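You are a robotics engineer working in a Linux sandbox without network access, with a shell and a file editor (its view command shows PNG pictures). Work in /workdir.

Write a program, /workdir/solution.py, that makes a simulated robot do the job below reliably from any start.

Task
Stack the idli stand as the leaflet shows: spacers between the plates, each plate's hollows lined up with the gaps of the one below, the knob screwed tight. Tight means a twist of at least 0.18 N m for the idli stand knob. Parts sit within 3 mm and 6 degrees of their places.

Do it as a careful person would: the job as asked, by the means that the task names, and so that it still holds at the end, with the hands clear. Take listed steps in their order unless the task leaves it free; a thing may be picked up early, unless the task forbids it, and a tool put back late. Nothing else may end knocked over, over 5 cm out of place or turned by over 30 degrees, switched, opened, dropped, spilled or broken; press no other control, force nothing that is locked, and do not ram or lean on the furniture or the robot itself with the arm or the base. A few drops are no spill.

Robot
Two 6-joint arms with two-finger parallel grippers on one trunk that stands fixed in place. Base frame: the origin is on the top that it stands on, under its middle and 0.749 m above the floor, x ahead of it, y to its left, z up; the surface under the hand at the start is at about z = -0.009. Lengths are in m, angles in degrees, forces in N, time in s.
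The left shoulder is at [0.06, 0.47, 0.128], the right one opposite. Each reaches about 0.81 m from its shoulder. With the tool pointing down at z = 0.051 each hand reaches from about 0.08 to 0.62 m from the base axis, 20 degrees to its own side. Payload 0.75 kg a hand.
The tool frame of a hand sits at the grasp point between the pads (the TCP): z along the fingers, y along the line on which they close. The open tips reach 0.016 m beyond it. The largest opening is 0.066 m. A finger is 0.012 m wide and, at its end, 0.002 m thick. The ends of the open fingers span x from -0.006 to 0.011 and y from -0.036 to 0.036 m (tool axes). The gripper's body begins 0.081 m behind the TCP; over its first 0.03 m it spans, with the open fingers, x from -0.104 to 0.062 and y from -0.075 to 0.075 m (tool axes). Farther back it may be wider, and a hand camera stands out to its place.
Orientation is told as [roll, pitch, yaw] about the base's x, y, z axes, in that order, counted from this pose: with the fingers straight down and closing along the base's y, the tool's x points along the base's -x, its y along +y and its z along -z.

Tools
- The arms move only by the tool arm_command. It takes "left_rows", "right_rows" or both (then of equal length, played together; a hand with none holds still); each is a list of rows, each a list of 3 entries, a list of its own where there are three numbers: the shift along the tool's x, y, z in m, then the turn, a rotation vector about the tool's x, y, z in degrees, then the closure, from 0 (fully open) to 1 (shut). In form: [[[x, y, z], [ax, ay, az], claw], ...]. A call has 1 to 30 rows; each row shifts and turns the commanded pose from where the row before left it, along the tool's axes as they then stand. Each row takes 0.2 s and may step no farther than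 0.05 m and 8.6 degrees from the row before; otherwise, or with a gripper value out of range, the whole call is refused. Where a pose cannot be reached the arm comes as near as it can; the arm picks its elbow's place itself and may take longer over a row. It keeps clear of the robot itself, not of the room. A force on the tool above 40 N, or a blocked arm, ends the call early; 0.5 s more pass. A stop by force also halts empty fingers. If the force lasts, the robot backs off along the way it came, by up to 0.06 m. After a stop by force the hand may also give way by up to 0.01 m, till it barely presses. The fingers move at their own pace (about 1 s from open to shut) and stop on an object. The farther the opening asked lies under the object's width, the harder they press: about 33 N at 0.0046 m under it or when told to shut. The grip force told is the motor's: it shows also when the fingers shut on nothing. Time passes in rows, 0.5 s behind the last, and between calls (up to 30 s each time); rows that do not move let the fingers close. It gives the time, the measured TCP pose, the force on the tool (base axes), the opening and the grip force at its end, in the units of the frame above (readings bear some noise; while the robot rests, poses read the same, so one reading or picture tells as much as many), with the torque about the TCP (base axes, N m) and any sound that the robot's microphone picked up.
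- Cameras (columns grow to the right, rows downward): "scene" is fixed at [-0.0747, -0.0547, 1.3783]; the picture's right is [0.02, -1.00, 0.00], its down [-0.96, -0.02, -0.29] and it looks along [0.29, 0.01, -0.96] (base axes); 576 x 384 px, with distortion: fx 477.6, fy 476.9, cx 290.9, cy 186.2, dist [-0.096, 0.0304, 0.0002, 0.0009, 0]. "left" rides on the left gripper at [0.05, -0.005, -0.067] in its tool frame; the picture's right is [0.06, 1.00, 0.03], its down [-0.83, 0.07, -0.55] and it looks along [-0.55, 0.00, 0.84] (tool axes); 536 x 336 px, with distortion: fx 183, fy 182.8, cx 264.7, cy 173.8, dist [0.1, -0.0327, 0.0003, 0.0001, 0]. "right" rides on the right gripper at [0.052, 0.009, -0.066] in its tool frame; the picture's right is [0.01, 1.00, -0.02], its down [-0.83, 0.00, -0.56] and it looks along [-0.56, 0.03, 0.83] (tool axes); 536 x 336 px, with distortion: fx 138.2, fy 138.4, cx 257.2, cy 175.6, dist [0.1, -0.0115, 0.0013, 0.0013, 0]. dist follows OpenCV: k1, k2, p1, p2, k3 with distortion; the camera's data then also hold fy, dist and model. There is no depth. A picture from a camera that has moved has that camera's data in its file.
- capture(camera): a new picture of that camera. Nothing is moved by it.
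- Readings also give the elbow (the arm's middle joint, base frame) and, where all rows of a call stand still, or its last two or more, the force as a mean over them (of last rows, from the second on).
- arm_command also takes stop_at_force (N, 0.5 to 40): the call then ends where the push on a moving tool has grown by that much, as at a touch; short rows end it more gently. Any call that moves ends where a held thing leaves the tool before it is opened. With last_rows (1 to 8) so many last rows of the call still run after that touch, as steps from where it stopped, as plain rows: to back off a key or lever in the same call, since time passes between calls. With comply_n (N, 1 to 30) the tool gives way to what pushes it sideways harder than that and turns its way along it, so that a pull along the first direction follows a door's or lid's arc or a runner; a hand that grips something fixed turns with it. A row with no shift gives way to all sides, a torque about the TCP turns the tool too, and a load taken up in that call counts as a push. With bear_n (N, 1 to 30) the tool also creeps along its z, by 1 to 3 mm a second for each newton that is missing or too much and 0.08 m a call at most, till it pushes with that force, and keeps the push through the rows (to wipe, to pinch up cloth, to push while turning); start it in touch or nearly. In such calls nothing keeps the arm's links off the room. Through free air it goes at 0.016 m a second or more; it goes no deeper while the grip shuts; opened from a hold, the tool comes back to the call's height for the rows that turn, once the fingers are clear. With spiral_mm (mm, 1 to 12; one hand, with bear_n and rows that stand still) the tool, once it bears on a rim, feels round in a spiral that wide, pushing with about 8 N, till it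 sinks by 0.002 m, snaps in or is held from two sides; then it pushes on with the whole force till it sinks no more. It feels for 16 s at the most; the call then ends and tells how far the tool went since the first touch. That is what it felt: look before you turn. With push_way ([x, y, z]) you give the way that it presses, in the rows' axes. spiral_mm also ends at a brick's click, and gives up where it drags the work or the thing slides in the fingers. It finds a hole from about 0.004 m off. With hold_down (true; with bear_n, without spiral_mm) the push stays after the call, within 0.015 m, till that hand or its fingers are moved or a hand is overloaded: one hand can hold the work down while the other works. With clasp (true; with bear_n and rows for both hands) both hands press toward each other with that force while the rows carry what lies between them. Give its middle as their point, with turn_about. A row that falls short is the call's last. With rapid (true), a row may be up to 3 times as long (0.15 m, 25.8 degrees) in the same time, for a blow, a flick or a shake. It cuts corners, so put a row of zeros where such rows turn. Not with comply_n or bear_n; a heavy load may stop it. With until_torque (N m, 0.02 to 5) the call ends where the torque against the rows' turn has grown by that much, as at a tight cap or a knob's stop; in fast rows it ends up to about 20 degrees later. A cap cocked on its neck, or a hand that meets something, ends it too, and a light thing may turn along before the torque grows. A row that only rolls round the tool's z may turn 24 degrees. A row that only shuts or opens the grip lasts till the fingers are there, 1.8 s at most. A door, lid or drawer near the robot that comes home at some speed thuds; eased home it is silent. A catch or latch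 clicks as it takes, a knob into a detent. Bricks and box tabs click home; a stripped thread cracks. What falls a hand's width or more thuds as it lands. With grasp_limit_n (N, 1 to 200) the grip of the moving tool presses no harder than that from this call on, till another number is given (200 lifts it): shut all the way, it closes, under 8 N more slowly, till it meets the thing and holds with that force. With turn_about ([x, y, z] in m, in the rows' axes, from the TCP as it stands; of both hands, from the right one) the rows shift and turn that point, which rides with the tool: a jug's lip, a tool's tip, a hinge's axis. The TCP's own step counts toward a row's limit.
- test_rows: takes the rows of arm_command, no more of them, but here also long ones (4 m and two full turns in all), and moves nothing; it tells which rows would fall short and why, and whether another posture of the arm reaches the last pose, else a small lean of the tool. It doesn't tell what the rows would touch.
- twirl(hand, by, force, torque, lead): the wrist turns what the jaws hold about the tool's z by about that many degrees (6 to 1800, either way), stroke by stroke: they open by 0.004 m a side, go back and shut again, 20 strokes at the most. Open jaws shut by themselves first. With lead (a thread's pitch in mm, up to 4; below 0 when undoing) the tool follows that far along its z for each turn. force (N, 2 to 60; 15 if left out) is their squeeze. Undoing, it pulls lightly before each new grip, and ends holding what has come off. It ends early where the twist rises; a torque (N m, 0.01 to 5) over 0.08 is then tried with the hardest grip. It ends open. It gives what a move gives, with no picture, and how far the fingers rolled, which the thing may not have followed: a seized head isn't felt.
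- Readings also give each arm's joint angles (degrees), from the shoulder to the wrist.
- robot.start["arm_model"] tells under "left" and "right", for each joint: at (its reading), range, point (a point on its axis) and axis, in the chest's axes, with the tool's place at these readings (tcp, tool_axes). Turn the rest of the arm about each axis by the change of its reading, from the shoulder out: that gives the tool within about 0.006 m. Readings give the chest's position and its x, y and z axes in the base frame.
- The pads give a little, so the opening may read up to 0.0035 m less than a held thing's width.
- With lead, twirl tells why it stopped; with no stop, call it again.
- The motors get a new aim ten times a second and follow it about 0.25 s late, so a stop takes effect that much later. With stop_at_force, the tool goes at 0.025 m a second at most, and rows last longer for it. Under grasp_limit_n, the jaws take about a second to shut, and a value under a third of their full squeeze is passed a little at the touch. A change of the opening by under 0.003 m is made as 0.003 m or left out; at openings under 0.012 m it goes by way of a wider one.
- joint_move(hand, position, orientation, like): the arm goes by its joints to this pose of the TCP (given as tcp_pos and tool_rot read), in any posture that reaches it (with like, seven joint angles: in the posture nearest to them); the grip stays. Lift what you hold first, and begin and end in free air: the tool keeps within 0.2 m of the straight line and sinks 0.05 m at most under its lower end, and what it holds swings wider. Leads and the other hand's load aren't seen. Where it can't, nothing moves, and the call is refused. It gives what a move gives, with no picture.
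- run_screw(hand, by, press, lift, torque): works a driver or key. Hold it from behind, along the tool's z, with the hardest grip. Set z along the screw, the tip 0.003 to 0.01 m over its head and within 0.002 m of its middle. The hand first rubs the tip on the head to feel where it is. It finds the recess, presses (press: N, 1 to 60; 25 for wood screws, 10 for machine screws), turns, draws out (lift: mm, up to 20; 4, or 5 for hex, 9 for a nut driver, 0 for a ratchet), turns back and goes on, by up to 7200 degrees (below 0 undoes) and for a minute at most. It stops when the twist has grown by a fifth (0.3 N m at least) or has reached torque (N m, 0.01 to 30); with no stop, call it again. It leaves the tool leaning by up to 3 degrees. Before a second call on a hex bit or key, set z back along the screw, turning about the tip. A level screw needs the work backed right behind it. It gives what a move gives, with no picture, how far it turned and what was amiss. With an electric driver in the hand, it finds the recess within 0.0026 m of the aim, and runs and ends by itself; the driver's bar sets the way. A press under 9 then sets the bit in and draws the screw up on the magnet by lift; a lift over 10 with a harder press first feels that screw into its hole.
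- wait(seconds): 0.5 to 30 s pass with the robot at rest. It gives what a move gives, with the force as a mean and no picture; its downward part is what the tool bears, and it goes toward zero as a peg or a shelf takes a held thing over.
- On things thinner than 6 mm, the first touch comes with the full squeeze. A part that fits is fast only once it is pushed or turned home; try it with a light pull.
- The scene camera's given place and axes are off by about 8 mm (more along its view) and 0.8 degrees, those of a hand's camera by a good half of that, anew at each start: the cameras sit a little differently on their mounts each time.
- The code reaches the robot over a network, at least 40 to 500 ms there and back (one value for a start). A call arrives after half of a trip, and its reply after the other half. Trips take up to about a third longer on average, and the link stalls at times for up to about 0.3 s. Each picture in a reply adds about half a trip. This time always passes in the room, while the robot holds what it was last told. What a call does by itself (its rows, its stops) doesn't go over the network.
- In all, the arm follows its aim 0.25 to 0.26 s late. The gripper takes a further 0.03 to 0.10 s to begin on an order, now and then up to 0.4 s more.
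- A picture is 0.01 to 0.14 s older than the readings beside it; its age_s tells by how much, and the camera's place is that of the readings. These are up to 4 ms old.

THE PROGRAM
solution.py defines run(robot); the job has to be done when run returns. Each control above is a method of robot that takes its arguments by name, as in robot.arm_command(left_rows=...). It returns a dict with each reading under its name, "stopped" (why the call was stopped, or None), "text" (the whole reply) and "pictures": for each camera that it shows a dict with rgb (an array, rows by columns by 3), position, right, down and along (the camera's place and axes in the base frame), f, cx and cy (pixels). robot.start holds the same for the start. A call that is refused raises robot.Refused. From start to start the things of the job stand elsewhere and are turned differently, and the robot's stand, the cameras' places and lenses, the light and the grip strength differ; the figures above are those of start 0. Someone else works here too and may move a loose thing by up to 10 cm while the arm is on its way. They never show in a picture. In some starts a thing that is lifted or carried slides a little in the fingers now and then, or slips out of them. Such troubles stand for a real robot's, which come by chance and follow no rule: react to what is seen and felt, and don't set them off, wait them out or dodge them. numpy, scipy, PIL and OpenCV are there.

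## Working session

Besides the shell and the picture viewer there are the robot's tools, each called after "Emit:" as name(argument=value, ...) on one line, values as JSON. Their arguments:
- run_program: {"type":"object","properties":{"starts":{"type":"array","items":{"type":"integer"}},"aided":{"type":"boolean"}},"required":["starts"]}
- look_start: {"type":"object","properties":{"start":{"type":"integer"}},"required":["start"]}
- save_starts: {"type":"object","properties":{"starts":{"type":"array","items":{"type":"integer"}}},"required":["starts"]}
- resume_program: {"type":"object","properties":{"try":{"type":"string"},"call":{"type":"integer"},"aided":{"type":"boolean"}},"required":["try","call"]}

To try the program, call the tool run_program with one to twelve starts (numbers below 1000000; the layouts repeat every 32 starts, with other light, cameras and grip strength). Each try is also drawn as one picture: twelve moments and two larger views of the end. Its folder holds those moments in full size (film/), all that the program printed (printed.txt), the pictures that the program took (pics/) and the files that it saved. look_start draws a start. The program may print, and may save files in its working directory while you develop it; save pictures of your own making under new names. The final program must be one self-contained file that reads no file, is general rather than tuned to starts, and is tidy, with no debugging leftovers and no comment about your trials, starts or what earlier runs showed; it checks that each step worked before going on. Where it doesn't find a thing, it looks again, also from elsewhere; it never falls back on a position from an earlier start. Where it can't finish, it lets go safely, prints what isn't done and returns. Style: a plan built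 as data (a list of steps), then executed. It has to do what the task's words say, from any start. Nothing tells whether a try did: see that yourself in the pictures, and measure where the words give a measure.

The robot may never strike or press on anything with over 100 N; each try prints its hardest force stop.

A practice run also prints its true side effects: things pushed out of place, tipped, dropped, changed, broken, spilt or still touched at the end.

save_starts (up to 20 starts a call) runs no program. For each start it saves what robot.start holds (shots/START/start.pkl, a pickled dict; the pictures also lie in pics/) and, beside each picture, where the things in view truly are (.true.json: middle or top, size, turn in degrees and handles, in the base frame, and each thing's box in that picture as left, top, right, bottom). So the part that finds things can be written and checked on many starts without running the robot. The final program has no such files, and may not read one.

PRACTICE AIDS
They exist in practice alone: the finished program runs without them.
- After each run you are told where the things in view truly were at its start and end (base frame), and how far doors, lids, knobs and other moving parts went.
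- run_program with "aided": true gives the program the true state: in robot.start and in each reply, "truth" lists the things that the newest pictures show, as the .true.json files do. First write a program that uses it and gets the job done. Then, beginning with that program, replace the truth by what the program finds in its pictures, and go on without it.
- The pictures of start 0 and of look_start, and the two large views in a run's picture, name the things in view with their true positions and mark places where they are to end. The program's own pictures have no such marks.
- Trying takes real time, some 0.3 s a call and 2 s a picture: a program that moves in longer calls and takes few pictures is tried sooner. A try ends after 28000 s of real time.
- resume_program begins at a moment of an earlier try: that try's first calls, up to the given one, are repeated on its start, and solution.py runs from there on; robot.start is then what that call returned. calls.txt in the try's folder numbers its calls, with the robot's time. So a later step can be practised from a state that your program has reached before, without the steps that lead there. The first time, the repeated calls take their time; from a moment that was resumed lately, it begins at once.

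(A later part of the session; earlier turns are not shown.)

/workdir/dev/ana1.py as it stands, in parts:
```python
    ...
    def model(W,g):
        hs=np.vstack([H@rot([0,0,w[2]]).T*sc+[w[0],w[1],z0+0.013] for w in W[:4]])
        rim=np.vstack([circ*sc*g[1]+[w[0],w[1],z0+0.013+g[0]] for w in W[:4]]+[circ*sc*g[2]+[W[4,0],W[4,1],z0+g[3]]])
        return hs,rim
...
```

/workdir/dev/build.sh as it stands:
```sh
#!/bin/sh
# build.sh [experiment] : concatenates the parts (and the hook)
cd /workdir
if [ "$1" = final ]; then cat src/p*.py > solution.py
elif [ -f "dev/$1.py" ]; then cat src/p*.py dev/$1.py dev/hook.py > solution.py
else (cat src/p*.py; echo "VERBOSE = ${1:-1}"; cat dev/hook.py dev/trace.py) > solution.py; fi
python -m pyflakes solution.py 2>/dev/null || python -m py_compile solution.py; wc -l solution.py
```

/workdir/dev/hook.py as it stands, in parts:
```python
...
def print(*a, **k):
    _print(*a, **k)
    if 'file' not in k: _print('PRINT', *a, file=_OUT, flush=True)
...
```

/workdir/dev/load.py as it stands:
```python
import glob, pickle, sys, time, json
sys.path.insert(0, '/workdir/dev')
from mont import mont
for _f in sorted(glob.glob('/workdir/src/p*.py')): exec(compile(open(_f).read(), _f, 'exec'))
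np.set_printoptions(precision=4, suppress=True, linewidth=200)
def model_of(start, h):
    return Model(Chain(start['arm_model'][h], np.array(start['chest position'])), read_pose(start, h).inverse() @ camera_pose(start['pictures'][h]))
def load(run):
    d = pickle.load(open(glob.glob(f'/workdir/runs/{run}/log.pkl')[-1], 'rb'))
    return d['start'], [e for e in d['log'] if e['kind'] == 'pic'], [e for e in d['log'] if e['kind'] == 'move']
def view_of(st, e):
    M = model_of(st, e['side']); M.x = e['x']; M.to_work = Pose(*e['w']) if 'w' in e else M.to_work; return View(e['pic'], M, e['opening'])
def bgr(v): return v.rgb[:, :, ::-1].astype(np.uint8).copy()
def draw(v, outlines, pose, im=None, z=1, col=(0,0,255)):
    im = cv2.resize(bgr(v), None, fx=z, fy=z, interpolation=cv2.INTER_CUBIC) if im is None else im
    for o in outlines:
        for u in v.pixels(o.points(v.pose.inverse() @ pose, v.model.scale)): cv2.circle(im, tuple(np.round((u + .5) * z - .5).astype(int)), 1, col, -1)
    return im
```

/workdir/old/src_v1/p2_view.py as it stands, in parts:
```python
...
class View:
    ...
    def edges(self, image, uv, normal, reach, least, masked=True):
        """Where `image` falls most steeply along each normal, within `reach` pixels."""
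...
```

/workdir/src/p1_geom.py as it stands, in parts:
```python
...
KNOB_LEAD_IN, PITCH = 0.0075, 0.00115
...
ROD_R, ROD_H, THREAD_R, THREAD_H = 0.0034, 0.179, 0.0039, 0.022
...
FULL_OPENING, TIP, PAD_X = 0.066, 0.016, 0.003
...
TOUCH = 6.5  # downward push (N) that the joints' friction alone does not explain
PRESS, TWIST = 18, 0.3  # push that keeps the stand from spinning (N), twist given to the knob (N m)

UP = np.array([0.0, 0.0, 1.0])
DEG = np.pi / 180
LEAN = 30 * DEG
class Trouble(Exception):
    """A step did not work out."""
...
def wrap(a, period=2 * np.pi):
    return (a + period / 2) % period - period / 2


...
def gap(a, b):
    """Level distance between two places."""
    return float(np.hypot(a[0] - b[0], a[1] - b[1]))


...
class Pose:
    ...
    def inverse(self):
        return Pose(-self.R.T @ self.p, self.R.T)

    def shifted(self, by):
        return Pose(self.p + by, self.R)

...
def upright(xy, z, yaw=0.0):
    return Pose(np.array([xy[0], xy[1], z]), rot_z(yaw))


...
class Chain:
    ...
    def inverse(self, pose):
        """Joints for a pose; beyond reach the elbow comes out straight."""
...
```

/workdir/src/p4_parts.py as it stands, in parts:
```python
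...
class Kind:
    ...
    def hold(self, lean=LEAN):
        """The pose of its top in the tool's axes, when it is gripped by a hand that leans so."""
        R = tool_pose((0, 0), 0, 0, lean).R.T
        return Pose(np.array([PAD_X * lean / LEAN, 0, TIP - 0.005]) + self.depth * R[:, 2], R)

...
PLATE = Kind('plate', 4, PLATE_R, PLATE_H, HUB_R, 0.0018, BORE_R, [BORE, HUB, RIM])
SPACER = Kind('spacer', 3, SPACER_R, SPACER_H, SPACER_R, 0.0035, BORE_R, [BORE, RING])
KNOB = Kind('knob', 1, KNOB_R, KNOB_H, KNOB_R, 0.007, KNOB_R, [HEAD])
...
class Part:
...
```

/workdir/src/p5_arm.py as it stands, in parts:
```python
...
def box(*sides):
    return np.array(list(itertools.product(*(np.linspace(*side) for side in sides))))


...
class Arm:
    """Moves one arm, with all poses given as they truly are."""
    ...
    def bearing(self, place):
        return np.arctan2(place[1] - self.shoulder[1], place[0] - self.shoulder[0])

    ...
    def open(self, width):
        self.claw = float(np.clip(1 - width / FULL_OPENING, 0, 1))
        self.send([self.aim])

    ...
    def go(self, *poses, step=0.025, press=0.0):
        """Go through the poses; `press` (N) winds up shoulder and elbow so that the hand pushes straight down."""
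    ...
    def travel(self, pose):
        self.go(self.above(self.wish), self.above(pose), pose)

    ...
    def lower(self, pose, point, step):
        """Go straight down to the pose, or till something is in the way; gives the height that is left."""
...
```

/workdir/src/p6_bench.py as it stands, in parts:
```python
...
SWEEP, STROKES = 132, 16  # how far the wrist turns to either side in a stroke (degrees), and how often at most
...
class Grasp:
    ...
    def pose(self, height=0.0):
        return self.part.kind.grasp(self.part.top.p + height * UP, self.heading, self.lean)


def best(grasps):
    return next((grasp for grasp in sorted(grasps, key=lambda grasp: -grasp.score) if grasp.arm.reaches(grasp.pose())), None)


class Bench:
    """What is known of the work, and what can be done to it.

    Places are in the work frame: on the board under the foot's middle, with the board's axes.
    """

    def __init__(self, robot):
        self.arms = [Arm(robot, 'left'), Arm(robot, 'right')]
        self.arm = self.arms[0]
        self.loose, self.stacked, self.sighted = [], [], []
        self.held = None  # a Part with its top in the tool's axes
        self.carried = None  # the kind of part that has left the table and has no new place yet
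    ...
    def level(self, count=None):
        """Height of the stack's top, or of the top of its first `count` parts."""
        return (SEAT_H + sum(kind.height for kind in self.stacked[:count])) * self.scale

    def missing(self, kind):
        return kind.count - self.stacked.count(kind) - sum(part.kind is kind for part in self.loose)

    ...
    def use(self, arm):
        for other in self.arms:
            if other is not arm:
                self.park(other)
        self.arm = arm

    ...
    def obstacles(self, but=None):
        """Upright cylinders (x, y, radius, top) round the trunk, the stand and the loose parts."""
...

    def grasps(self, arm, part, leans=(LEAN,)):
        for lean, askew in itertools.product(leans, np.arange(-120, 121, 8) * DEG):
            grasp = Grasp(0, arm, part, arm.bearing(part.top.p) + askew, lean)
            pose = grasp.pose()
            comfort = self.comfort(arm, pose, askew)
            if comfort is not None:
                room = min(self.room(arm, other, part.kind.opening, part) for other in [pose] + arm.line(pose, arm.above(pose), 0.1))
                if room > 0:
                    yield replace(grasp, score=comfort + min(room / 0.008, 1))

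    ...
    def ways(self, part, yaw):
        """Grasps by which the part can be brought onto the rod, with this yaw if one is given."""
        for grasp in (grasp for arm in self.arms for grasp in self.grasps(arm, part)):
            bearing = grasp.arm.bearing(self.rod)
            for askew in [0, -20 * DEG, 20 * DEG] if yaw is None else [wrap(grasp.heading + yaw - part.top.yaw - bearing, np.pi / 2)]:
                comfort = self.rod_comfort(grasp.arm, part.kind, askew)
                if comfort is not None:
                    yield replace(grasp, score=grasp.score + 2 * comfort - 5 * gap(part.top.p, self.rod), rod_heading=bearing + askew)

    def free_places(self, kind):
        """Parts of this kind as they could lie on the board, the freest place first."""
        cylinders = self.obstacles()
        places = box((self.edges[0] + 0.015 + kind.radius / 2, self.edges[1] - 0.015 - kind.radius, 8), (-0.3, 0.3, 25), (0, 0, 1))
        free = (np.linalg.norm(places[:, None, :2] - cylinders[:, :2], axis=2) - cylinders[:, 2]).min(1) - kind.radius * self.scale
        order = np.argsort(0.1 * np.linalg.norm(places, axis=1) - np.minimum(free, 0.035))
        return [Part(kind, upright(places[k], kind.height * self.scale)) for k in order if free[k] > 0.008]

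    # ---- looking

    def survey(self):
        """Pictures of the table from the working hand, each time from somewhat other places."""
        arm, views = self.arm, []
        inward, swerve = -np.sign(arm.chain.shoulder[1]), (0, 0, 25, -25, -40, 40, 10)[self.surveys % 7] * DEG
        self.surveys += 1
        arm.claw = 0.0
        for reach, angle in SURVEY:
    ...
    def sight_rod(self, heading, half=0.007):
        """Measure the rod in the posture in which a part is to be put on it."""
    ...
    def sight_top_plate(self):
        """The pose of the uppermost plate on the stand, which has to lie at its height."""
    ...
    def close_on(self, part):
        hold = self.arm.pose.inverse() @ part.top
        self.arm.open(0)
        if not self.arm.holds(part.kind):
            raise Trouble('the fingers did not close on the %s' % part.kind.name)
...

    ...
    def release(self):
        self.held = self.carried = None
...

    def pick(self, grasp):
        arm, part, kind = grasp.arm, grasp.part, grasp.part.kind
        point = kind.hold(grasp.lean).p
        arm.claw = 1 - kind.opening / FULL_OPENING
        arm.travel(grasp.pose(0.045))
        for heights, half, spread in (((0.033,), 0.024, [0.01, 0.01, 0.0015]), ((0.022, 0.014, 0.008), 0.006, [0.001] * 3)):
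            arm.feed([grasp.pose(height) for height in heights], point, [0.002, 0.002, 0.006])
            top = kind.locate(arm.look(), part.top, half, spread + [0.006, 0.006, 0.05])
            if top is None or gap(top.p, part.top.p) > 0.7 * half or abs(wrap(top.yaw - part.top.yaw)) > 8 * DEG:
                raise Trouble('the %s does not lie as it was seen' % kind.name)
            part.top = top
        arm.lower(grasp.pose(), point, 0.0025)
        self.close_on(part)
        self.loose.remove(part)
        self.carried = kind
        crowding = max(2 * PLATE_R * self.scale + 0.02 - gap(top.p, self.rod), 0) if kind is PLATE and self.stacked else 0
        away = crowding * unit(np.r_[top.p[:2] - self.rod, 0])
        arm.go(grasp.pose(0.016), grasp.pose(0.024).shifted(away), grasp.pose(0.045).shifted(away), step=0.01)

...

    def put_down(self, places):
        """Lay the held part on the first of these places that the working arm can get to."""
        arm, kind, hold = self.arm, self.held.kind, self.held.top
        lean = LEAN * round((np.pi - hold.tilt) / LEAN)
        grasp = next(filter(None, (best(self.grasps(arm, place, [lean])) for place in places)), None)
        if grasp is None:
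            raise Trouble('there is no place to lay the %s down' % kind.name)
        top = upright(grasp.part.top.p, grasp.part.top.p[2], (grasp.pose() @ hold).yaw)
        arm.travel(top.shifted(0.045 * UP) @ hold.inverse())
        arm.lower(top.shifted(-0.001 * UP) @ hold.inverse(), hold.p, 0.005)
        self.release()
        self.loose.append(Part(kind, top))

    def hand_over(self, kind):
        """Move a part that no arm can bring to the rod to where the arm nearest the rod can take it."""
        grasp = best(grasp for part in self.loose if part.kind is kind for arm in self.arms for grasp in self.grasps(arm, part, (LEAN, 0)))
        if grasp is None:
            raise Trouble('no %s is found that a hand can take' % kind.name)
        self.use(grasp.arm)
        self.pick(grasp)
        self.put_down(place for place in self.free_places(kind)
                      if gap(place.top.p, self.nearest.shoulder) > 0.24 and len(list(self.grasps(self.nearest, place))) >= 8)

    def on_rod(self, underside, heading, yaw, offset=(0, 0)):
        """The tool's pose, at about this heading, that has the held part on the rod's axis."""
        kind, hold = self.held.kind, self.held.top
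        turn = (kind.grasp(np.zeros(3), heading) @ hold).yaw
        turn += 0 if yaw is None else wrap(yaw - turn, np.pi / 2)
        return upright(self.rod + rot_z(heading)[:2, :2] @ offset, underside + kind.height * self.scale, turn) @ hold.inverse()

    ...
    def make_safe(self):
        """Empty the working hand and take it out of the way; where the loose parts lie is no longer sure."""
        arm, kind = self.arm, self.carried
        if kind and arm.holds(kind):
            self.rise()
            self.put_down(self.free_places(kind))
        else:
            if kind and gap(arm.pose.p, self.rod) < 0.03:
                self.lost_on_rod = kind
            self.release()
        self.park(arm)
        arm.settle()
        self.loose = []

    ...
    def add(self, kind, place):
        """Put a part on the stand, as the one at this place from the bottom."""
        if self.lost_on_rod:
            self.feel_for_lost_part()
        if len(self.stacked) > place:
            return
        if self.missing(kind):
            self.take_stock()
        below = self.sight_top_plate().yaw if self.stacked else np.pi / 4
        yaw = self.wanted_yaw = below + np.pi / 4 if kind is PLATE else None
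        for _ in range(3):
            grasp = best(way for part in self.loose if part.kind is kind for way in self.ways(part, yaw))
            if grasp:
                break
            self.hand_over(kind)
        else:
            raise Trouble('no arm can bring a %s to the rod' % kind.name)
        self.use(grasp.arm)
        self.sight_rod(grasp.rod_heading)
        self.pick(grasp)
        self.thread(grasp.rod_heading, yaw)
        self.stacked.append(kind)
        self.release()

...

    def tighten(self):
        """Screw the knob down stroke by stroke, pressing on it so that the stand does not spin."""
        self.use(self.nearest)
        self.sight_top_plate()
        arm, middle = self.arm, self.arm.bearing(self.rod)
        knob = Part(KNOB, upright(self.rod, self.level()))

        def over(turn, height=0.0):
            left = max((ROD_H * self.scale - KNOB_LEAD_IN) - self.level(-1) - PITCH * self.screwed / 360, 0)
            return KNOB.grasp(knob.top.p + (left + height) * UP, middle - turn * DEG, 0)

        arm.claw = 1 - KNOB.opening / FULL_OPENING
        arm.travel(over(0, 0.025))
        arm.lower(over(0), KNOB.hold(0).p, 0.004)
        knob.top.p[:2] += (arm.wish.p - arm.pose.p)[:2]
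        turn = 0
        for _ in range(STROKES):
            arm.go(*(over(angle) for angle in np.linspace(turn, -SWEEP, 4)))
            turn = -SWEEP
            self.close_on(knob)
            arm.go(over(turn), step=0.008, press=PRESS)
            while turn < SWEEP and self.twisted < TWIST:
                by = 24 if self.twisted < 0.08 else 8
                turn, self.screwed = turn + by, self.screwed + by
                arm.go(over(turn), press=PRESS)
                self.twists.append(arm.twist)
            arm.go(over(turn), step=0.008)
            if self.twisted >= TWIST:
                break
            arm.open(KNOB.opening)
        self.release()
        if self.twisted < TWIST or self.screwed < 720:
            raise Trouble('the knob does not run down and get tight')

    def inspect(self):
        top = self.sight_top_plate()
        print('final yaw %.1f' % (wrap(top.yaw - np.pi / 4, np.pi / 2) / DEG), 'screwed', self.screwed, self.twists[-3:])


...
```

```bash
cd /workdir && for s in 38 45 50; do echo == $s; grep "< sight_top_plate" runs/022_start$s/trace.txt | tail -2 | sed 's/\[ *[23][0-9][0-9] *-[0-9]* /[/g' | cut -c1-220;  grep "< sight_top_plate" runs/022_start$s/trace.txt | sed 's/.*\] y\([-0-9.]*\) t.*want z \([0-9]*\).*/\2:\1/' | tr '\n' ' '; echo; grep -A300 "^> tighten" runs/022_start$s/trace.txt | grep "tighten/go" | sed 's/.* M //; s/ op.*//' | tr '\n' ' '; echo;  grep "< find_rod" runs/022_start$s/trace.txt | sed 's/.* d//' | tr '\n' ' '; echo; done
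```

```text
== 38
  < sight_top_plate <[  1.7  -0.7 159. ] y-41.7 t0.3> want z 159.1 TRUE pl[ 155]-44/0 sp[ 137]-107/0 pl[  47]88/0 sp[ 101]-120/0 pl[ 119]179/0 sp[  65]171/0 pl[  83]43/0 kn[ 185]135/0 fo[  94]-93/0
  < sight_top_plate <[ -0.4  -2.7 158.7] y-43.8 t0.2> want z 159.1 TRUE pl[ 155]-47/0 sp[ 137]-109/0 pl[  47]86/0 sp[ 101]-122/0 pl[ 119]177/0 sp[  65]170/0 pl[  83]42/0 kn[ 178]-175/0 fo[  94]-94/0
51:0.2 51:0.2 51:0.1 87:-44.0 87:-43.9 87:-43.9 123:1.6 123:1.7 123:1.6 123:1.6 159:-41.7 159:-41.6 159:-41.7 159:-43.8 
-0.06 -0.03 0.14 0.14 0.09 0.14 0.14 0.16 0.12 0.1 0.15 0.11 0.13 0.07 -0.09 -0.07 -0.04 0.1 0.11 0.15 0.15 0.11 0.14 0.15 0.14 0.14 0.13 0.11 0.0 -0.08 -0.08 -0.06 0.16 0.08 0.1 0.1 0.12 0.15 0.12 0.14 0.13 0.12 0.11 0.07 -0.12 -0.08 0.03 0.16 0.08 0.14 0.12 0.16 0.1 0.16 0.12 0.13 0.11 0.12 0.02 -0.09 -0.05 0.04 0.14 0.13 0.14 0.14 0.13 0.15 0.13 0.17 0.15 0.13 0.13 0.12 -0.09 -0.07 0.01 0.1 0.13 0.13 0.17 0.09 0.18 0.15 0.12 0.13 0.1 0.12 -0.03 -0.08 -0.05 -0.01 0.14 0.12 0.12 0.13 0.12 0.14 0.14 0.13 0.13 0.17 0.13 -0.02 -0.08 -0.12 -0.06 0.11 0.14 0.11 0.13 0.11 0.11 0.11 0.13 0.19 0.29 0.34 0.42 0.52 0.16 
[-0.4  0.4] 0.52 [-0.2  0.4] 0.53 [-0.4 -0.8] 0.57 [-0.2  0. ] 0.54 [-0.8  0.6] 0.59 [-1.  0.] 0.53 [0.2 0.4] 0.51 [ 0.2 -0.2] 0.53 [0. 1.] 0.49 
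== 45
  < sight_top_plate <[ -0.1  -2.  161.5] y-45.2 t0.4> want z 161.4 TRUE pl[154]136/0 sp[135]159/0 pl[ 44]92/0 sp[ 99]-77/0 pl[ 81]-43/0 sp[ 62]8/0 pl[117]-176/0 kn[186]-163/0 fo[ 91]-89/0
  < sight_top_plate <[ -0.7  -2.5 161.2] y40.9 t0.4> want z 161.4 TRUE pl[153]132/0 sp[135]156/0 pl[ 44]89/0 sp[ 99]-81/0 pl[ 80]-46/0 sp[ 62]5/0 pl[117]180/0 kn[177]65/0 fo[ 91]-92/0
51:1.0 51:0.9 51:1.0 88:-44.2 88:-44.2 88:-44.2 124:2.1 124:2.1 124:2.3 160:-44.9 160:-44.9 161:-45.2 161:40.9 
-0.07 -0.1 0.14 0.13 0.18 0.08 0.15 0.15 0.13 0.13 0.17 0.13 0.18 0.09 -0.08 -0.11 -0.05 0.1 0.13 0.17 0.16 0.14 0.14 0.14 0.11 0.15 0.1 0.11 0.01 -0.08 -0.11 -0.1 0.17 0.17 0.19 0.15 0.13 0.14 0.15 0.12 0.12 0.09 0.17 0.11 -0.1 -0.11 -0.05 0.14 0.16 0.12 0.17 0.1 0.13 0.07 0.12 0.12 0.14 0.15 0.04 -0.07 -0.11 -0.03 0.11 0.17 0.13 0.16 0.14 0.15 0.09 0.14 0.19 0.12 0.14 0.13 -0.12 -0.1 -0.02 0.17 0.14 0.17 0.16 0.13 0.17 0.15 0.11 0.16 0.14 0.15 0.05 -0.04 -0.1 -0.08 0.16 0.14 0.14 0.17 0.14 0.1 0.13 0.16 0.11 0.11 0.14 0.05 -0.09 -0.07 0.05 0.12 0.13 0.14 0.16 0.17 0.17 0.16 0.1 0.15 0.09 0.15 0.1 -0.09 -0.07 -0.04 0.12 0.14 0.16 0.19 0.13 0.13 0.11 0.16 0.2 0.17 0.14 0.06 -0.1 -0.11 0.0 0.16 0.14 0.16 0.13 0.11 0.14 0.18 0.26 0.3 0.3 0.37 0.42 0.32 0.19 0.15 0.02 -0.08 -0.12 0.06 0.53 0.24 
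[0.  0.6] 0.53 [-1.   0.4] 0.59 [0.6 1. ] 0.61 [-0.2  0. ] 0.64 [ 0.  -1.4] 0.64 [-0.8 -0.2] 0.64 [-0.6  1. ] 0.60 [-0.8 -0.8] 0.56 [-0.8  1.2] 0.49 [0.2 1.6] 0.49 
== 50
  < sight_top_plate <[  0.3  -0.5 162.8] y-42.9 t0.3> want z 162.6 TRUE pl[ 153]139/0 sp[  61]11/0 pl[  43]-88/0 sp[  98]-153/0 pl[  80]-43/0 sp[ 135]-5/0 pl[ 116]94/0 kn[ 184]-52/0 fo[  90]-88/0
  < sight_top_plate <[ -0.5  -3.3 162. ] y-44.1 t0.2> want z 162.6 TRUE pl[ 153]138/0 sp[  61]10/0 pl[  43]-88/0 sp[  98]-154/0 pl[  79]-44/0 sp[ 135]-6/0 pl[ 116]93/0 kn[ 177]36/0 fo[  90]-89/0
52:0.3 52:0.2 52:0.3 89:-44.9 89:-44.9 89:-44.9 89:-44.8 125:2.1 125:2.0 125:2.0 162:-42.9 162:-43.0 162:-42.9 162:-44.1 
-0.09 -0.07 0.11 0.1 0.09 0.1 0.09 0.12 0.13 0.08 0.1 0.1 0.06 -0.02 -0.11 -0.07 -0.07 0.13 0.08 0.04 0.11 0.07 0.09 0.09 0.06 0.08 0.09 0.11 0.11 -0.09 -0.08 0.0 0.11 0.07 0.14 0.12 0.09 0.13 0.14 0.08 0.12 0.1 0.1 0.11 -0.11 -0.1 -0.04 0.13 0.07 0.11 0.09 0.15 0.12 0.07 0.08 0.07 0.11 0.16 0.08 -0.05 -0.06 -0.04 0.07 0.09 0.09 0.07 0.12 0.1 0.11 0.1 0.14 0.12 0.1 0.04 -0.06 -0.07 -0.05 0.09 0.09 0.07 0.09 0.11 0.08 0.1 0.1 0.11 0.13 0.12 0.05 -0.11 -0.09 -0.12 0.09 0.1 0.11 0.11 0.12 0.1 0.13 0.1 0.11 0.1 0.1 0.05 -0.09 -0.09 -0.03 0.12 0.13 0.09 0.09 0.11 0.1 0.15 0.2 0.25 0.28 0.31 0.4 0.33 
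[8.8 0.8] 0.57 [-0.2  0.8] 0.59 [-1.4 -0.2] 0.65 [-0.8 -0.2] 0.65 [-1.4 -0.4] 0.64 [-0.8  0. ] 0.57 [-0.6  0.4] 0.64 [ 0.4 -0.6] 0.58 [1.2 1. ] 0.44 [-0.8 -0.4] 0.68 
```

```bash
cd /workdir && python - <<'E'
p='/workdir/src/p6_bench.py'; s=open(p).read()
s=s.replace("score=grasp.score + 2 * comfort - 5 * gap(part.top.p, self.rod), rod_heading","score=grasp.score + 2 * comfort, rod_heading")
a=s.index("    def free_places("); b=s.index("    # ---- looking")
s=s[:a]+'''    def free_places(self, kind, toward):
        """Parts of this kind as they could lie on the board; first those that lie free and near `toward`."""
        cylinders, inset = self.obstacles(), 0.012 + 0.55 * kind.radius
        places = box((self.edges[0] + inset, self.edges[1] - inset - 0.03, 9), (-0.3, 0.3, 41), (0, 0, 1))
        free = (np.linalg.norm(places[:, None, :2] - cylinders[:, :2], axis=2) - cylinders[:, 2]).min(1) - kind.radius * self.scale
        order = np.argsort(np.linalg.norm(places[:, :2] - toward[:2], axis=1) - 2 * np.minimum(free, 0.025))
        return [Part(kind, upright(places[k], kind.height * self.scale)) for k in order if free[k] > 0.008]

    def choose(self, kind, yaw):
        """The best way for a part of this kind. Far parts go first, as the growing stack will be in their way."""
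        parts = sorted((part for part in self.loose if part.kind is kind), key=lambda part: -gap(part.top.p, self.nearest.shoulder))
        ways = [way for way in (best(self.ways(part, yaw)) for part in parts) if way]
        return max(ways, key=lambda way: min(way.score, 1.2), default=None)

    def relay(self, kind):
        """A grasp for a part that no arm can bring to the rod, and a place from which one can."""
        for part in sorted((part for part in self.loose if part.kind is kind), key=lambda part: gap(part.top.p, self.rod)):
            for arm, lean in itertools.product(self.arms, (LEAN, 0)):
                grasp = best(self.grasps(arm, part, lean))
                if grasp:
                    self.loose.remove(part)
                    places = (place for place in self.free_places(kind, (self.rod + self.nearest.shoulder[:2]) / 2)
                              if gap(place.top.p, arm.shoulder) < 0.64 and 0.24 < gap(place.top.p, self.nearest.shoulder) < 0.64)
                    place = next((place for place in places if any(self.grasps(arm, place, lean))
                                  and len(list(self.grasps(self.nearest, place))) >= 5), None)
                    self.loose.append(part)
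                    if place:
                        return grasp, place
        raise Trouble('no %s is found that a hand can take' % kind.name)

'''+s[b:]
s=s.replace('''    def grasps(self, arm, part, leans=(LEAN,)):
        for lean, askew in itertools.product(leans, np.arange(-120, 121, 8) * DEG):''','''    def grasps(self, arm, part, lean=LEAN):
        for askew in np.arange(-120, 121, 8) * DEG:''').replace("best(self.grasps(arm, place, [lean]))","best(self.grasps(arm, place, lean))")
a=s.index("    def hand_over("); b=s.index("    def on_rod(")
s=s[:a]+s[b:]
s=s.replace("self.put_down(self.free_places(kind))","self.put_down(self.free_places(kind, (self.rod + arm.shoulder[:2]) / 2))")
a=s.index("        for _ in range(3):\n            grasp = best(way"); b=s.index("        self.use(grasp.arm)\n        self.sight_rod(")
s=s[:a]+'''        grasp = self.choose(kind, yaw)
        if grasp is None:
            grasp, place = self.relay(kind)
            self.pick(grasp)
            self.put_down([place])
            grasp = self.choose(kind, yaw)
        if grasp is None:
            raise Trouble('no arm can bring a %s to the rod' % kind.name)
'''+s[b:]
s=s.replace('''        point = kind.hold(grasp.lean).p
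''','''        point = kind.hold(grasp.lean).p
        self.use(arm)
''')
open(p,'w').write(s)
E
cat > dev/plansim.py <<'E'
exec(open('/workdir/dev/load.py').read())
import multiprocessing as mp
class R: pass
Arm.reaches = lambda self, pose: gap(pose.p, self.shoulder) > (0.175 if pose.R[2,2]<-0.95 or pose.R[:2,2]@(pose.p-self.shoulder)[:2]<-0.02 else 0.2)
def sim(a):
    s, seed = a; rng = np.random.default_rng(seed * 100 + s)
    r = R(); r.start = pickle.load(open(f'/workdir/shots/{s}/start.pkl', 'rb'))
    T = json.load(open(glob.glob(f'/workdir/shots/{s}/pics/*scene.true.json')[0])); T = T if isinstance(T, list) else T['things']
    for f in glob.glob(f'/workdir/shots/{s}/pics/*t.true.json'):
        U = json.load(open(f)); U = U if isinstance(U, list) else U['things']
        T += [u for u in U if all(u['centre'] != t['centre'] for t in T)]
    foot = next(t for t in T if 'foot' in t['name']); W = upright(foot['centre'], foot['foot_top_z'][0], (foot['yaw'] + 90) * DEG).inverse()
    b = Bench(r); b.edges = np.array([-0.105, 0.182]); sc = next(t for t in T if 'plate' in t['name'])['size'][0] / 0.1622
    for arm in b.arms: arm.model.x[20] = 0; arm.model.x[21] = sc; arm.model.to_work = W; arm.model.x[1:6] = rng.normal(0, 0.015, 5)
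    for t in T:
        for k in (PLATE, SPACER, KNOB):
            if t['name'].endswith(k.name): b.loose.append(Part(k, upright(W(t['centre']), k.height * sc, t['yaw'] * DEG + W.yaw)))
    for k, nom in ((PLATE, [(-15,305),(100,150),(105,-150),(-25,-300)]), (SPACER, [(-60,175),(-65,110),(-70,-115)]), (KNOB, [(-62,-170)])):
        while b.missing(k):
            p = max(np.array(nom) / 1000, key=lambda p: min([gap(p, o.top.p) for o in b.loose if o.kind is k] + [1])); b.loose.append(Part(k, upright(p, k.height * sc, 1.0)))
    out = '%2d L%.2f R%.2f ' % (s, gap(b.arms[0].shoulder, b.rod), gap(b.arms[1].shoulder, b.rod)); t0 = time.time()
    for n, kind in enumerate([PLATE, SPACER] * 3 + [PLATE, KNOB]):
        yaw = n * np.pi / 8 if kind is PLATE else None
        for tries in range(3):
            g = b.choose(kind, yaw)
            if g: break
            try: h, place = b.relay(kind) if 'yaw' not in Bench.relay.__code__.co_varnames else b.relay(kind, yaw)
            except Trouble as e: return out + ' NO RELAY'
            b.loose.remove(h.part)
            if isinstance(place, Part): place = best(b.grasps(h.arm, place, h.lean))
            b.loose.append(Part(kind, upright(place.part.top.p, place.part.top.p[2], h.part.top.yaw + place.heading - h.heading)))
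            out += '[%s %d,%d>%d,%d %.1f %.1f] ' % (h.arm.side[0], *h.part.top.p[:2] * 100, *place.part.top.p[:2] * 100, h.score, place.score)
        else: return out + ' FAIL'
        out += '%s%s%.1f ' % (kind.name[0].upper(), g.arm.side[0], g.score); b.loose.remove(g.part); b.stacked.append(kind)
    return out + '%.0fs' % (time.time() - t0)
if __name__ == '__main__':
    with mp.Pool(2) as p:
        for o in p.imap(sim, [(s, int(sys.argv[1])) for s in (map(int, sys.argv[2:]) if sys.argv[2:] else range(32))]): print(o)
E
OMP_NUM_THREADS=1 python dev/plansim.py 0
```

```text
 0 L0.57 R0.50 Pl2.3 Sl2.4 Pl2.4 Sl2.4 Pr3.9 Sr3.8 Pr3.8 Kr3.8 2s
 1 L0.59 R0.49 Pl2.1 Sr2.2 Pl1.7 Sl2.2 Pr3.8 Sr3.8 Pr3.8 Kr3.8 3s
 2 L0.54 R0.51 Pl3.2 Sl3.2 Pl3.1 Sl3.2 Pr3.6 Sr3.3 Pr3.5 Kr3.8 2s
 3 L0.56 R0.52 Pl2.7 Sl2.7 Pl2.7 Sl2.7 Pr3.6 Sr3.5 Pr3.4 Kr3.5 3s
 4 L0.54 R0.48 Pl3.0 Sl3.0 Pl3.1 Sl3.1 Pr3.8 Sr3.8 Pr3.8 Kr3.8 2s
 5 L0.61 R0.44 Pr1.8 Sr3.2 Pr3.8 Sr3.1 Pr3.8 Sr3.7 [l -2,30>-4,18 1.8 1.8] Pr2.5 Kr3.8 3s
 6 L0.64 R0.43 Pr2.3 Sr2.9 Pr3.8 Sr3.2 Pr3.9 Sr3.8 [l -1,29>-4,18 1.8 1.9] Pr2.5 Kr3.8 3s
 7 L0.59 R0.48 Pr1.3 Sr2.3 Pr3.8 Sr1.7 Pr3.9 Sr3.8  NO RELAY
 8 L0.68 R0.37 Pr2.0 Sr3.6 Pr3.3 Sr3.2 Pr3.8 Sr3.1 Pr2.2 Kr3.8 2s
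 9 L0.61 R0.45 Pr1.4 Sr3.1 Pr3.6 Sr2.4 Pr3.7 Sr3.2 [l -1,30>-4,19 1.8 1.8] Pr2.3 Kr3.8 2s
10 L0.62 R0.43 Pr2.1 Sr3.3 Pr3.8 Sr3.0 Pr3.9 Sr3.8 [l -1,30>-4,18 1.8 1.8] Pr3.0 Kr3.8 3s
11 L0.67 R0.38 Pr1.9 Sr3.7 Pr3.2 Sr3.2 Pr3.6 Sr3.1 Pr3.8 Kr3.8 2s
12 L0.59 R0.48 Pl2.1 Sl2.1 Pl2.0 Sl2.1 Pr3.8 Sr3.0 Pr3.9 Kr3.8 2s
13 L0.56 R0.52 Pl2.6 Sl2.6 Pl2.7 Sl2.6 Pr3.5 Sr3.3 Pr3.4 Kr3.5 2s
14 L0.65 R0.42 Pr1.6 Sr3.4 Pr2.5 Sr3.0 Pr3.6 Sr3.5 Pr3.8 Kr3.8 2s
15 L0.54 R0.49 Pl3.2 Sl3.1 Pl3.1 Sl3.2 Pr3.5 Sr3.1 Pr3.8 Kr3.8 2s
16 L0.61 R0.47 Pr3.8 Sr2.8 Pr1.5 Sr2.1 Pr3.8 Sr3.2 [l 0,30>-4,18 1.8 1.8] Pr2.2 Kr3.8 3s
17 L0.53 R0.48 Pl3.3 Sl3.3 Pl3.2 Sl3.4 Pr3.7 Sr3.5 Pr3.8 Kr3.8 2s
18 L0.69 R0.36 Pr2.0 Sr3.4 Pr3.4 Sr3.0 Pr3.6 Sr3.3 Pr2.3 Kr2.4 2s
19 L0.68 R0.38 Pr1.9 Sr3.6 Pr3.3 Sr3.2 Pr3.8 Sr3.8 Pr2.2 Kr3.8 2s
20 L0.53 R0.48 Pl3.3 Sl3.3 Pl3.3 Sl3.4 Pr3.8 Sr3.5 Pr3.6 Kr3.8 2s
21 L0.56 R0.52 Pl2.6 Sl2.7 Pl2.8 Sl2.7 Pr3.4 Sr3.0 Pr3.4 Kr3.6 2s
22 L0.66 R0.39 Pr1.9 Sr3.6 Pr2.7 Sr3.4 Pr3.5 Sr3.8 Pr3.9 Kr3.8 2s
23 L0.62 R0.47 Pr1.4 Sr2.5 Pr3.7 Sr1.6 Pr3.7 Sr3.3  NO RELAY
24 L0.58 R0.48 Pl2.1 Sr2.4 Pl2.2 Sl2.3 Pr3.5 Sr3.8 Pr3.8 Kr3.8 3s
25 L0.62 R0.47 Pr1.9 Sr2.5 Pr3.8 Sr2.0 Pr3.9 Sr3.8  NO RELAY
26 L0.62 R0.46 Pr1.6 Sr2.4 Pr3.8 Sr2.1 Pr3.8 Sr3.7 [l 0,29>-4,21 1.8 1.8] Pr2.0 Kr3.8 3s
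27 L0.62 R0.43 Pr2.5 Sr3.2 Pr3.8 Sr3.0 Pr3.8 Sr3.8 [l -1,31>-4,18 1.8 1.9] Pr3.0 Kr3.8 3s
28 L0.67 R0.39 Pr1.9 Sr3.6 Pr3.0 Sr3.1 Pr3.6 Sr3.8 Pr3.5 Kr3.8 2s
29 L0.71 R0.38 Pr2.1 Sr3.5 Pr3.3 Sr3.4 Pr3.4 Sr3.6 Pr3.6 Kr3.8 2s
30 L0.58 R0.49 Pl2.3 Sr2.7 Pl2.4 Sl2.4 Pr3.8 Sr3.5 Pr3.8 Kr3.8 3s
31 L0.53 R0.49 Pl3.4 Sl3.3 Pl3.3 Sl3.3 Pr3.8 Sr3.7 Pr3.8 Kr3.8 2s
```

```bash
cd /workdir && python - <<'E'
p='/workdir/src/p6_bench.py'; s=open(p).read()
s=s.replace("0.012 + 0.55 * kind.radius","0.02 + kind.radius / 4").replace("self.edges[1] - inset - 0.03, 9)","self.edges[1] - 0.03 - kind.radius, 9)")
a=s.index("    def relay("); b=s.index("    # ---- looking")
s=s[:a]+'''    def relay(self, kind, yaw):
        """Grasps to take a part that no arm can bring to the rod, and to lay it where the nearer arm can."""
        for part in sorted((part for part in self.loose if part.kind is kind), key=lambda part: gap(part.top.p, self.rod)):
            for arm, lean in itertools.product(sorted(self.arms, key=lambda arm: gap(arm.shoulder, part.top.p)), (LEAN, 0)):
                take, lays = best(self.grasps(arm, part, lean)), []
                self.loose.remove(part)
                places = (place for place in self.free_places(kind, self.nearest) if take and any(self.grasps(arm, place, lean)))
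                for place in itertools.islice(places, 6):
                    for lay in list(self.grasps(arm, place, lean))[::2]:
                        laid = Part(kind, upright(place.top.p, place.top.p[2], part.top.yaw + lay.heading - take.heading))
                        lays += [replace(lay, score=lay.score + way.score) for way in self.ways(laid, yaw)]
                self.loose.append(part)
                lay = best(lays)
                if lay:
                    return take, lay
        raise Trouble('no %s is found that a hand can take' % kind.name)

'''+s[b:]
s=s.replace('''    def free_places(self, kind, toward):
        """Parts of this kind as they could lie on the board; first those that lie free and near `toward`."""
''','''    def free_places(self, kind, arm):
        """Parts of this kind as they could lie on the board; first those that lie free and handy for this arm."""
''').replace("places[:, :2] - toward[:2]","places[:, :2] - (2 * self.rod + arm.shoulder[:2]) / 3")
a=s.index("    def put_down("); b=s.index("        top = upright(grasp.part.top.p")
s=s[:a]+'''    def put_down(self, grasp):
        arm, kind, hold = self.arm, self.held.kind, self.held.top
'''+s[b:]
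s=s.replace('''            self.put_down(self.free_places(kind, (self.rod + arm.shoulder[:2]) / 2))
''','''            lean = LEAN * round((np.pi - self.held.top.tilt) / LEAN)
            lay = next(filter(None, (best(self.grasps(arm, place, lean)) for place in self.free_places(kind, arm))), None)
            if lay is None:
                raise Trouble('there is no place to lay the %s down' % kind.name)
            self.put_down(lay)
''')
s=s.replace('''            grasp, place = self.relay(kind)
            self.pick(grasp)
            self.put_down([place])
''','''            take, lay = self.relay(kind, yaw)
            self.pick(take)
            self.put_down(lay)
''')
open(p,'w').write(s)
E
OMP_NUM_THREADS=1 python dev/plansim.py 0 5 7 16 23 25 26; OMP_NUM_THREADS=1 python dev/plansim.py 1 | grep "NO\|FAIL\|[rl]0\.\|[rl]-"
```

```text
 5 L0.61 R0.44 Pr1.8 Sr3.2 Pr3.8 Sr3.1 Pr3.8 Sr3.7 [l -2,30>-6,18 1.8 5.0] Pr3.1 Kr3.8 17s
 7 L0.59 R0.48 Pr1.3 Sr2.3 Pr3.8 Sr1.7 Pr3.9 Sr3.8 [l -1,32>-6,18 1.8 3.9] Pr2.1 Kr3.8 14s
16 L0.61 R0.47 Pr3.8 Sr2.8 Pr1.5 Sr2.1 Pr3.8 Sr3.2 [l 0,30>-6,16 1.8 4.2] Pr2.4 Kr3.8 16s
23 L0.62 R0.47 Pr1.4 Sr2.5 Pr3.7 Sr1.6 Pr3.7 Sr3.3 [l -1,30>-6,18 1.8 4.3] Pr2.3 Kr3.8 16s
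25 L0.62 R0.47 Pr1.9 Sr2.5 Pr3.8 Sr2.0 Pr3.9 Sr3.8 [l -3,32>-6,18 1.8 4.1] Pr2.2 Kr3.8 15s
26 L0.62 R0.46 Pr1.6 Sr2.4 Pr3.8 Sr2.1 Pr3.8 Sr3.7 [l 0,29>-6,16 1.8 4.1] Pr2.3 Kr3.8 16s
```

```bash
cd /workdir && python - <<'E'
p='/workdir/src/p6_bench.py'; s=open(p).read()
a=s.index("    def tighten("); b=s.index("    def inspect(")
s=s[:a]+'''    def tighten(self):
        """Screw the knob down stroke by stroke, pressing on it so that the stand does not spin."""
        self.use(self.nearest)
        self.sight_top_plate()
        arm, screw, middle = self.arm, self.screw, self.arm.bearing(self.rod)
        knob = Part(KNOB, upright(self.rod - np.clip(self.rod, -0.001, 0.001), self.level()))

        def over(turn):
            left = max(ROD_H * self.scale - KNOB_LEAD_IN - self.level(-1) - PITCH * screw.turned / 360, 0)
            return KNOB.grasp(knob.top.p + left * UP, middle - turn * DEG, 0)

        arm.claw = 1 - KNOB.opening / FULL_OPENING
        arm.travel(over(0).shifted(0.03 * UP))
        arm.lower(over(0).shifted(0.002 * UP), KNOB.hold(0).p, 0.004)
        turn, lead = 0, arm.wish.p - arm.pose.p + 0.003 * UP
        for _ in range(STROKES):
            arm.open(KNOB.opening)
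            arm.go(*(over(angle).shifted(lead) for angle in np.linspace(turn, -SWEEP, 4)))
            turn, miss = -SWEEP, over(0).p - arm.pose.p
            self.close_on(knob)
            arm.go(over(turn).shifted(lead), step=0.008, press=PRESS)
            while turn < SWEEP and not screw.tight:
                turn += screw.step
                arm.go(over(turn).shifted(lead), press=PRESS)
                screw.note(arm.twist)
            lead = lead + 0.5 * np.r_[(over(0).p - arm.pose.p)[:2], miss[2]]
            arm.go(over(turn).shifted(lead), step=0.008)
            if screw.tight:
                break
        self.release()
        if not screw.tight or screw.turned < 720:
            raise Trouble('the knob does not run down and get tight')

'''+s[b:]
s=s.replace('''

class Bench:
''','''

class Screw:
    """How far the knob has been turned (degrees), and the twists (N m) read on the way."""

    def __init__(self):
        self.turned, self.readings, self.twists = 0, [], np.zeros(1)

    @property
    def step(self):
        """How far it may be turned before the twist is read again."""
        return 6 if self.twists.max() > 0.1 else 12 if self.turned > 1500 else 24

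    @property
    def tight(self):
        """Fingers with a weak grip ride over the lobes, so a lesser twist counts if it is read many times."""
        return self.twists[-2:].mean() > TWIST or (self.twists > 0.8 * TWIST).sum() >= 6

    def note(self, reading):
        """Most readings are taken while the knob runs free: they tell the wrist's own friction."""
        self.turned += self.step
        self.readings.append(reading)
        self.twists = np.array(self.readings) - np.median(self.readings)


class Bench:
''')
import re
s=re.sub(r"        self.screwed, self.twists = .*\n","        self.screw = Screw()\n",s)
s=re.sub(r"    twisted = property.*\n","",s)
s=s.replace("'screwed', self.screwed, self.twists[-3:])","self.screw.turned, self.screw.twists[-3:].round(2))")
s=s.replace('''        below = self.sight_top_plate().yaw if self.stacked else np.pi / 4
        yaw = self.wanted_yaw = below + np.pi / 4 if kind is PLATE else None
''','''        square = self.stacked.count(PLATE) * np.pi / 4
        astray = wrap(self.sight_top_plate().yaw + np.pi / 4 - square, np.pi / 2) if self.stacked else 0
        yaw = self.wanted_yaw = square + astray - np.clip(astray, -DEG, DEG) if kind is PLATE else None
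''')
open(p,'w').write(s)
p='/workdir/src/p1_geom.py'; s=open(p).read()
s=s.replace("PRESS, TWIST = 18, 0.3 ","PRESS, TWIST = 18, 0.24 ")
open(p,'w').write(s)
E
sh dev/build.sh 1
```

```text
1502 solution.py
```

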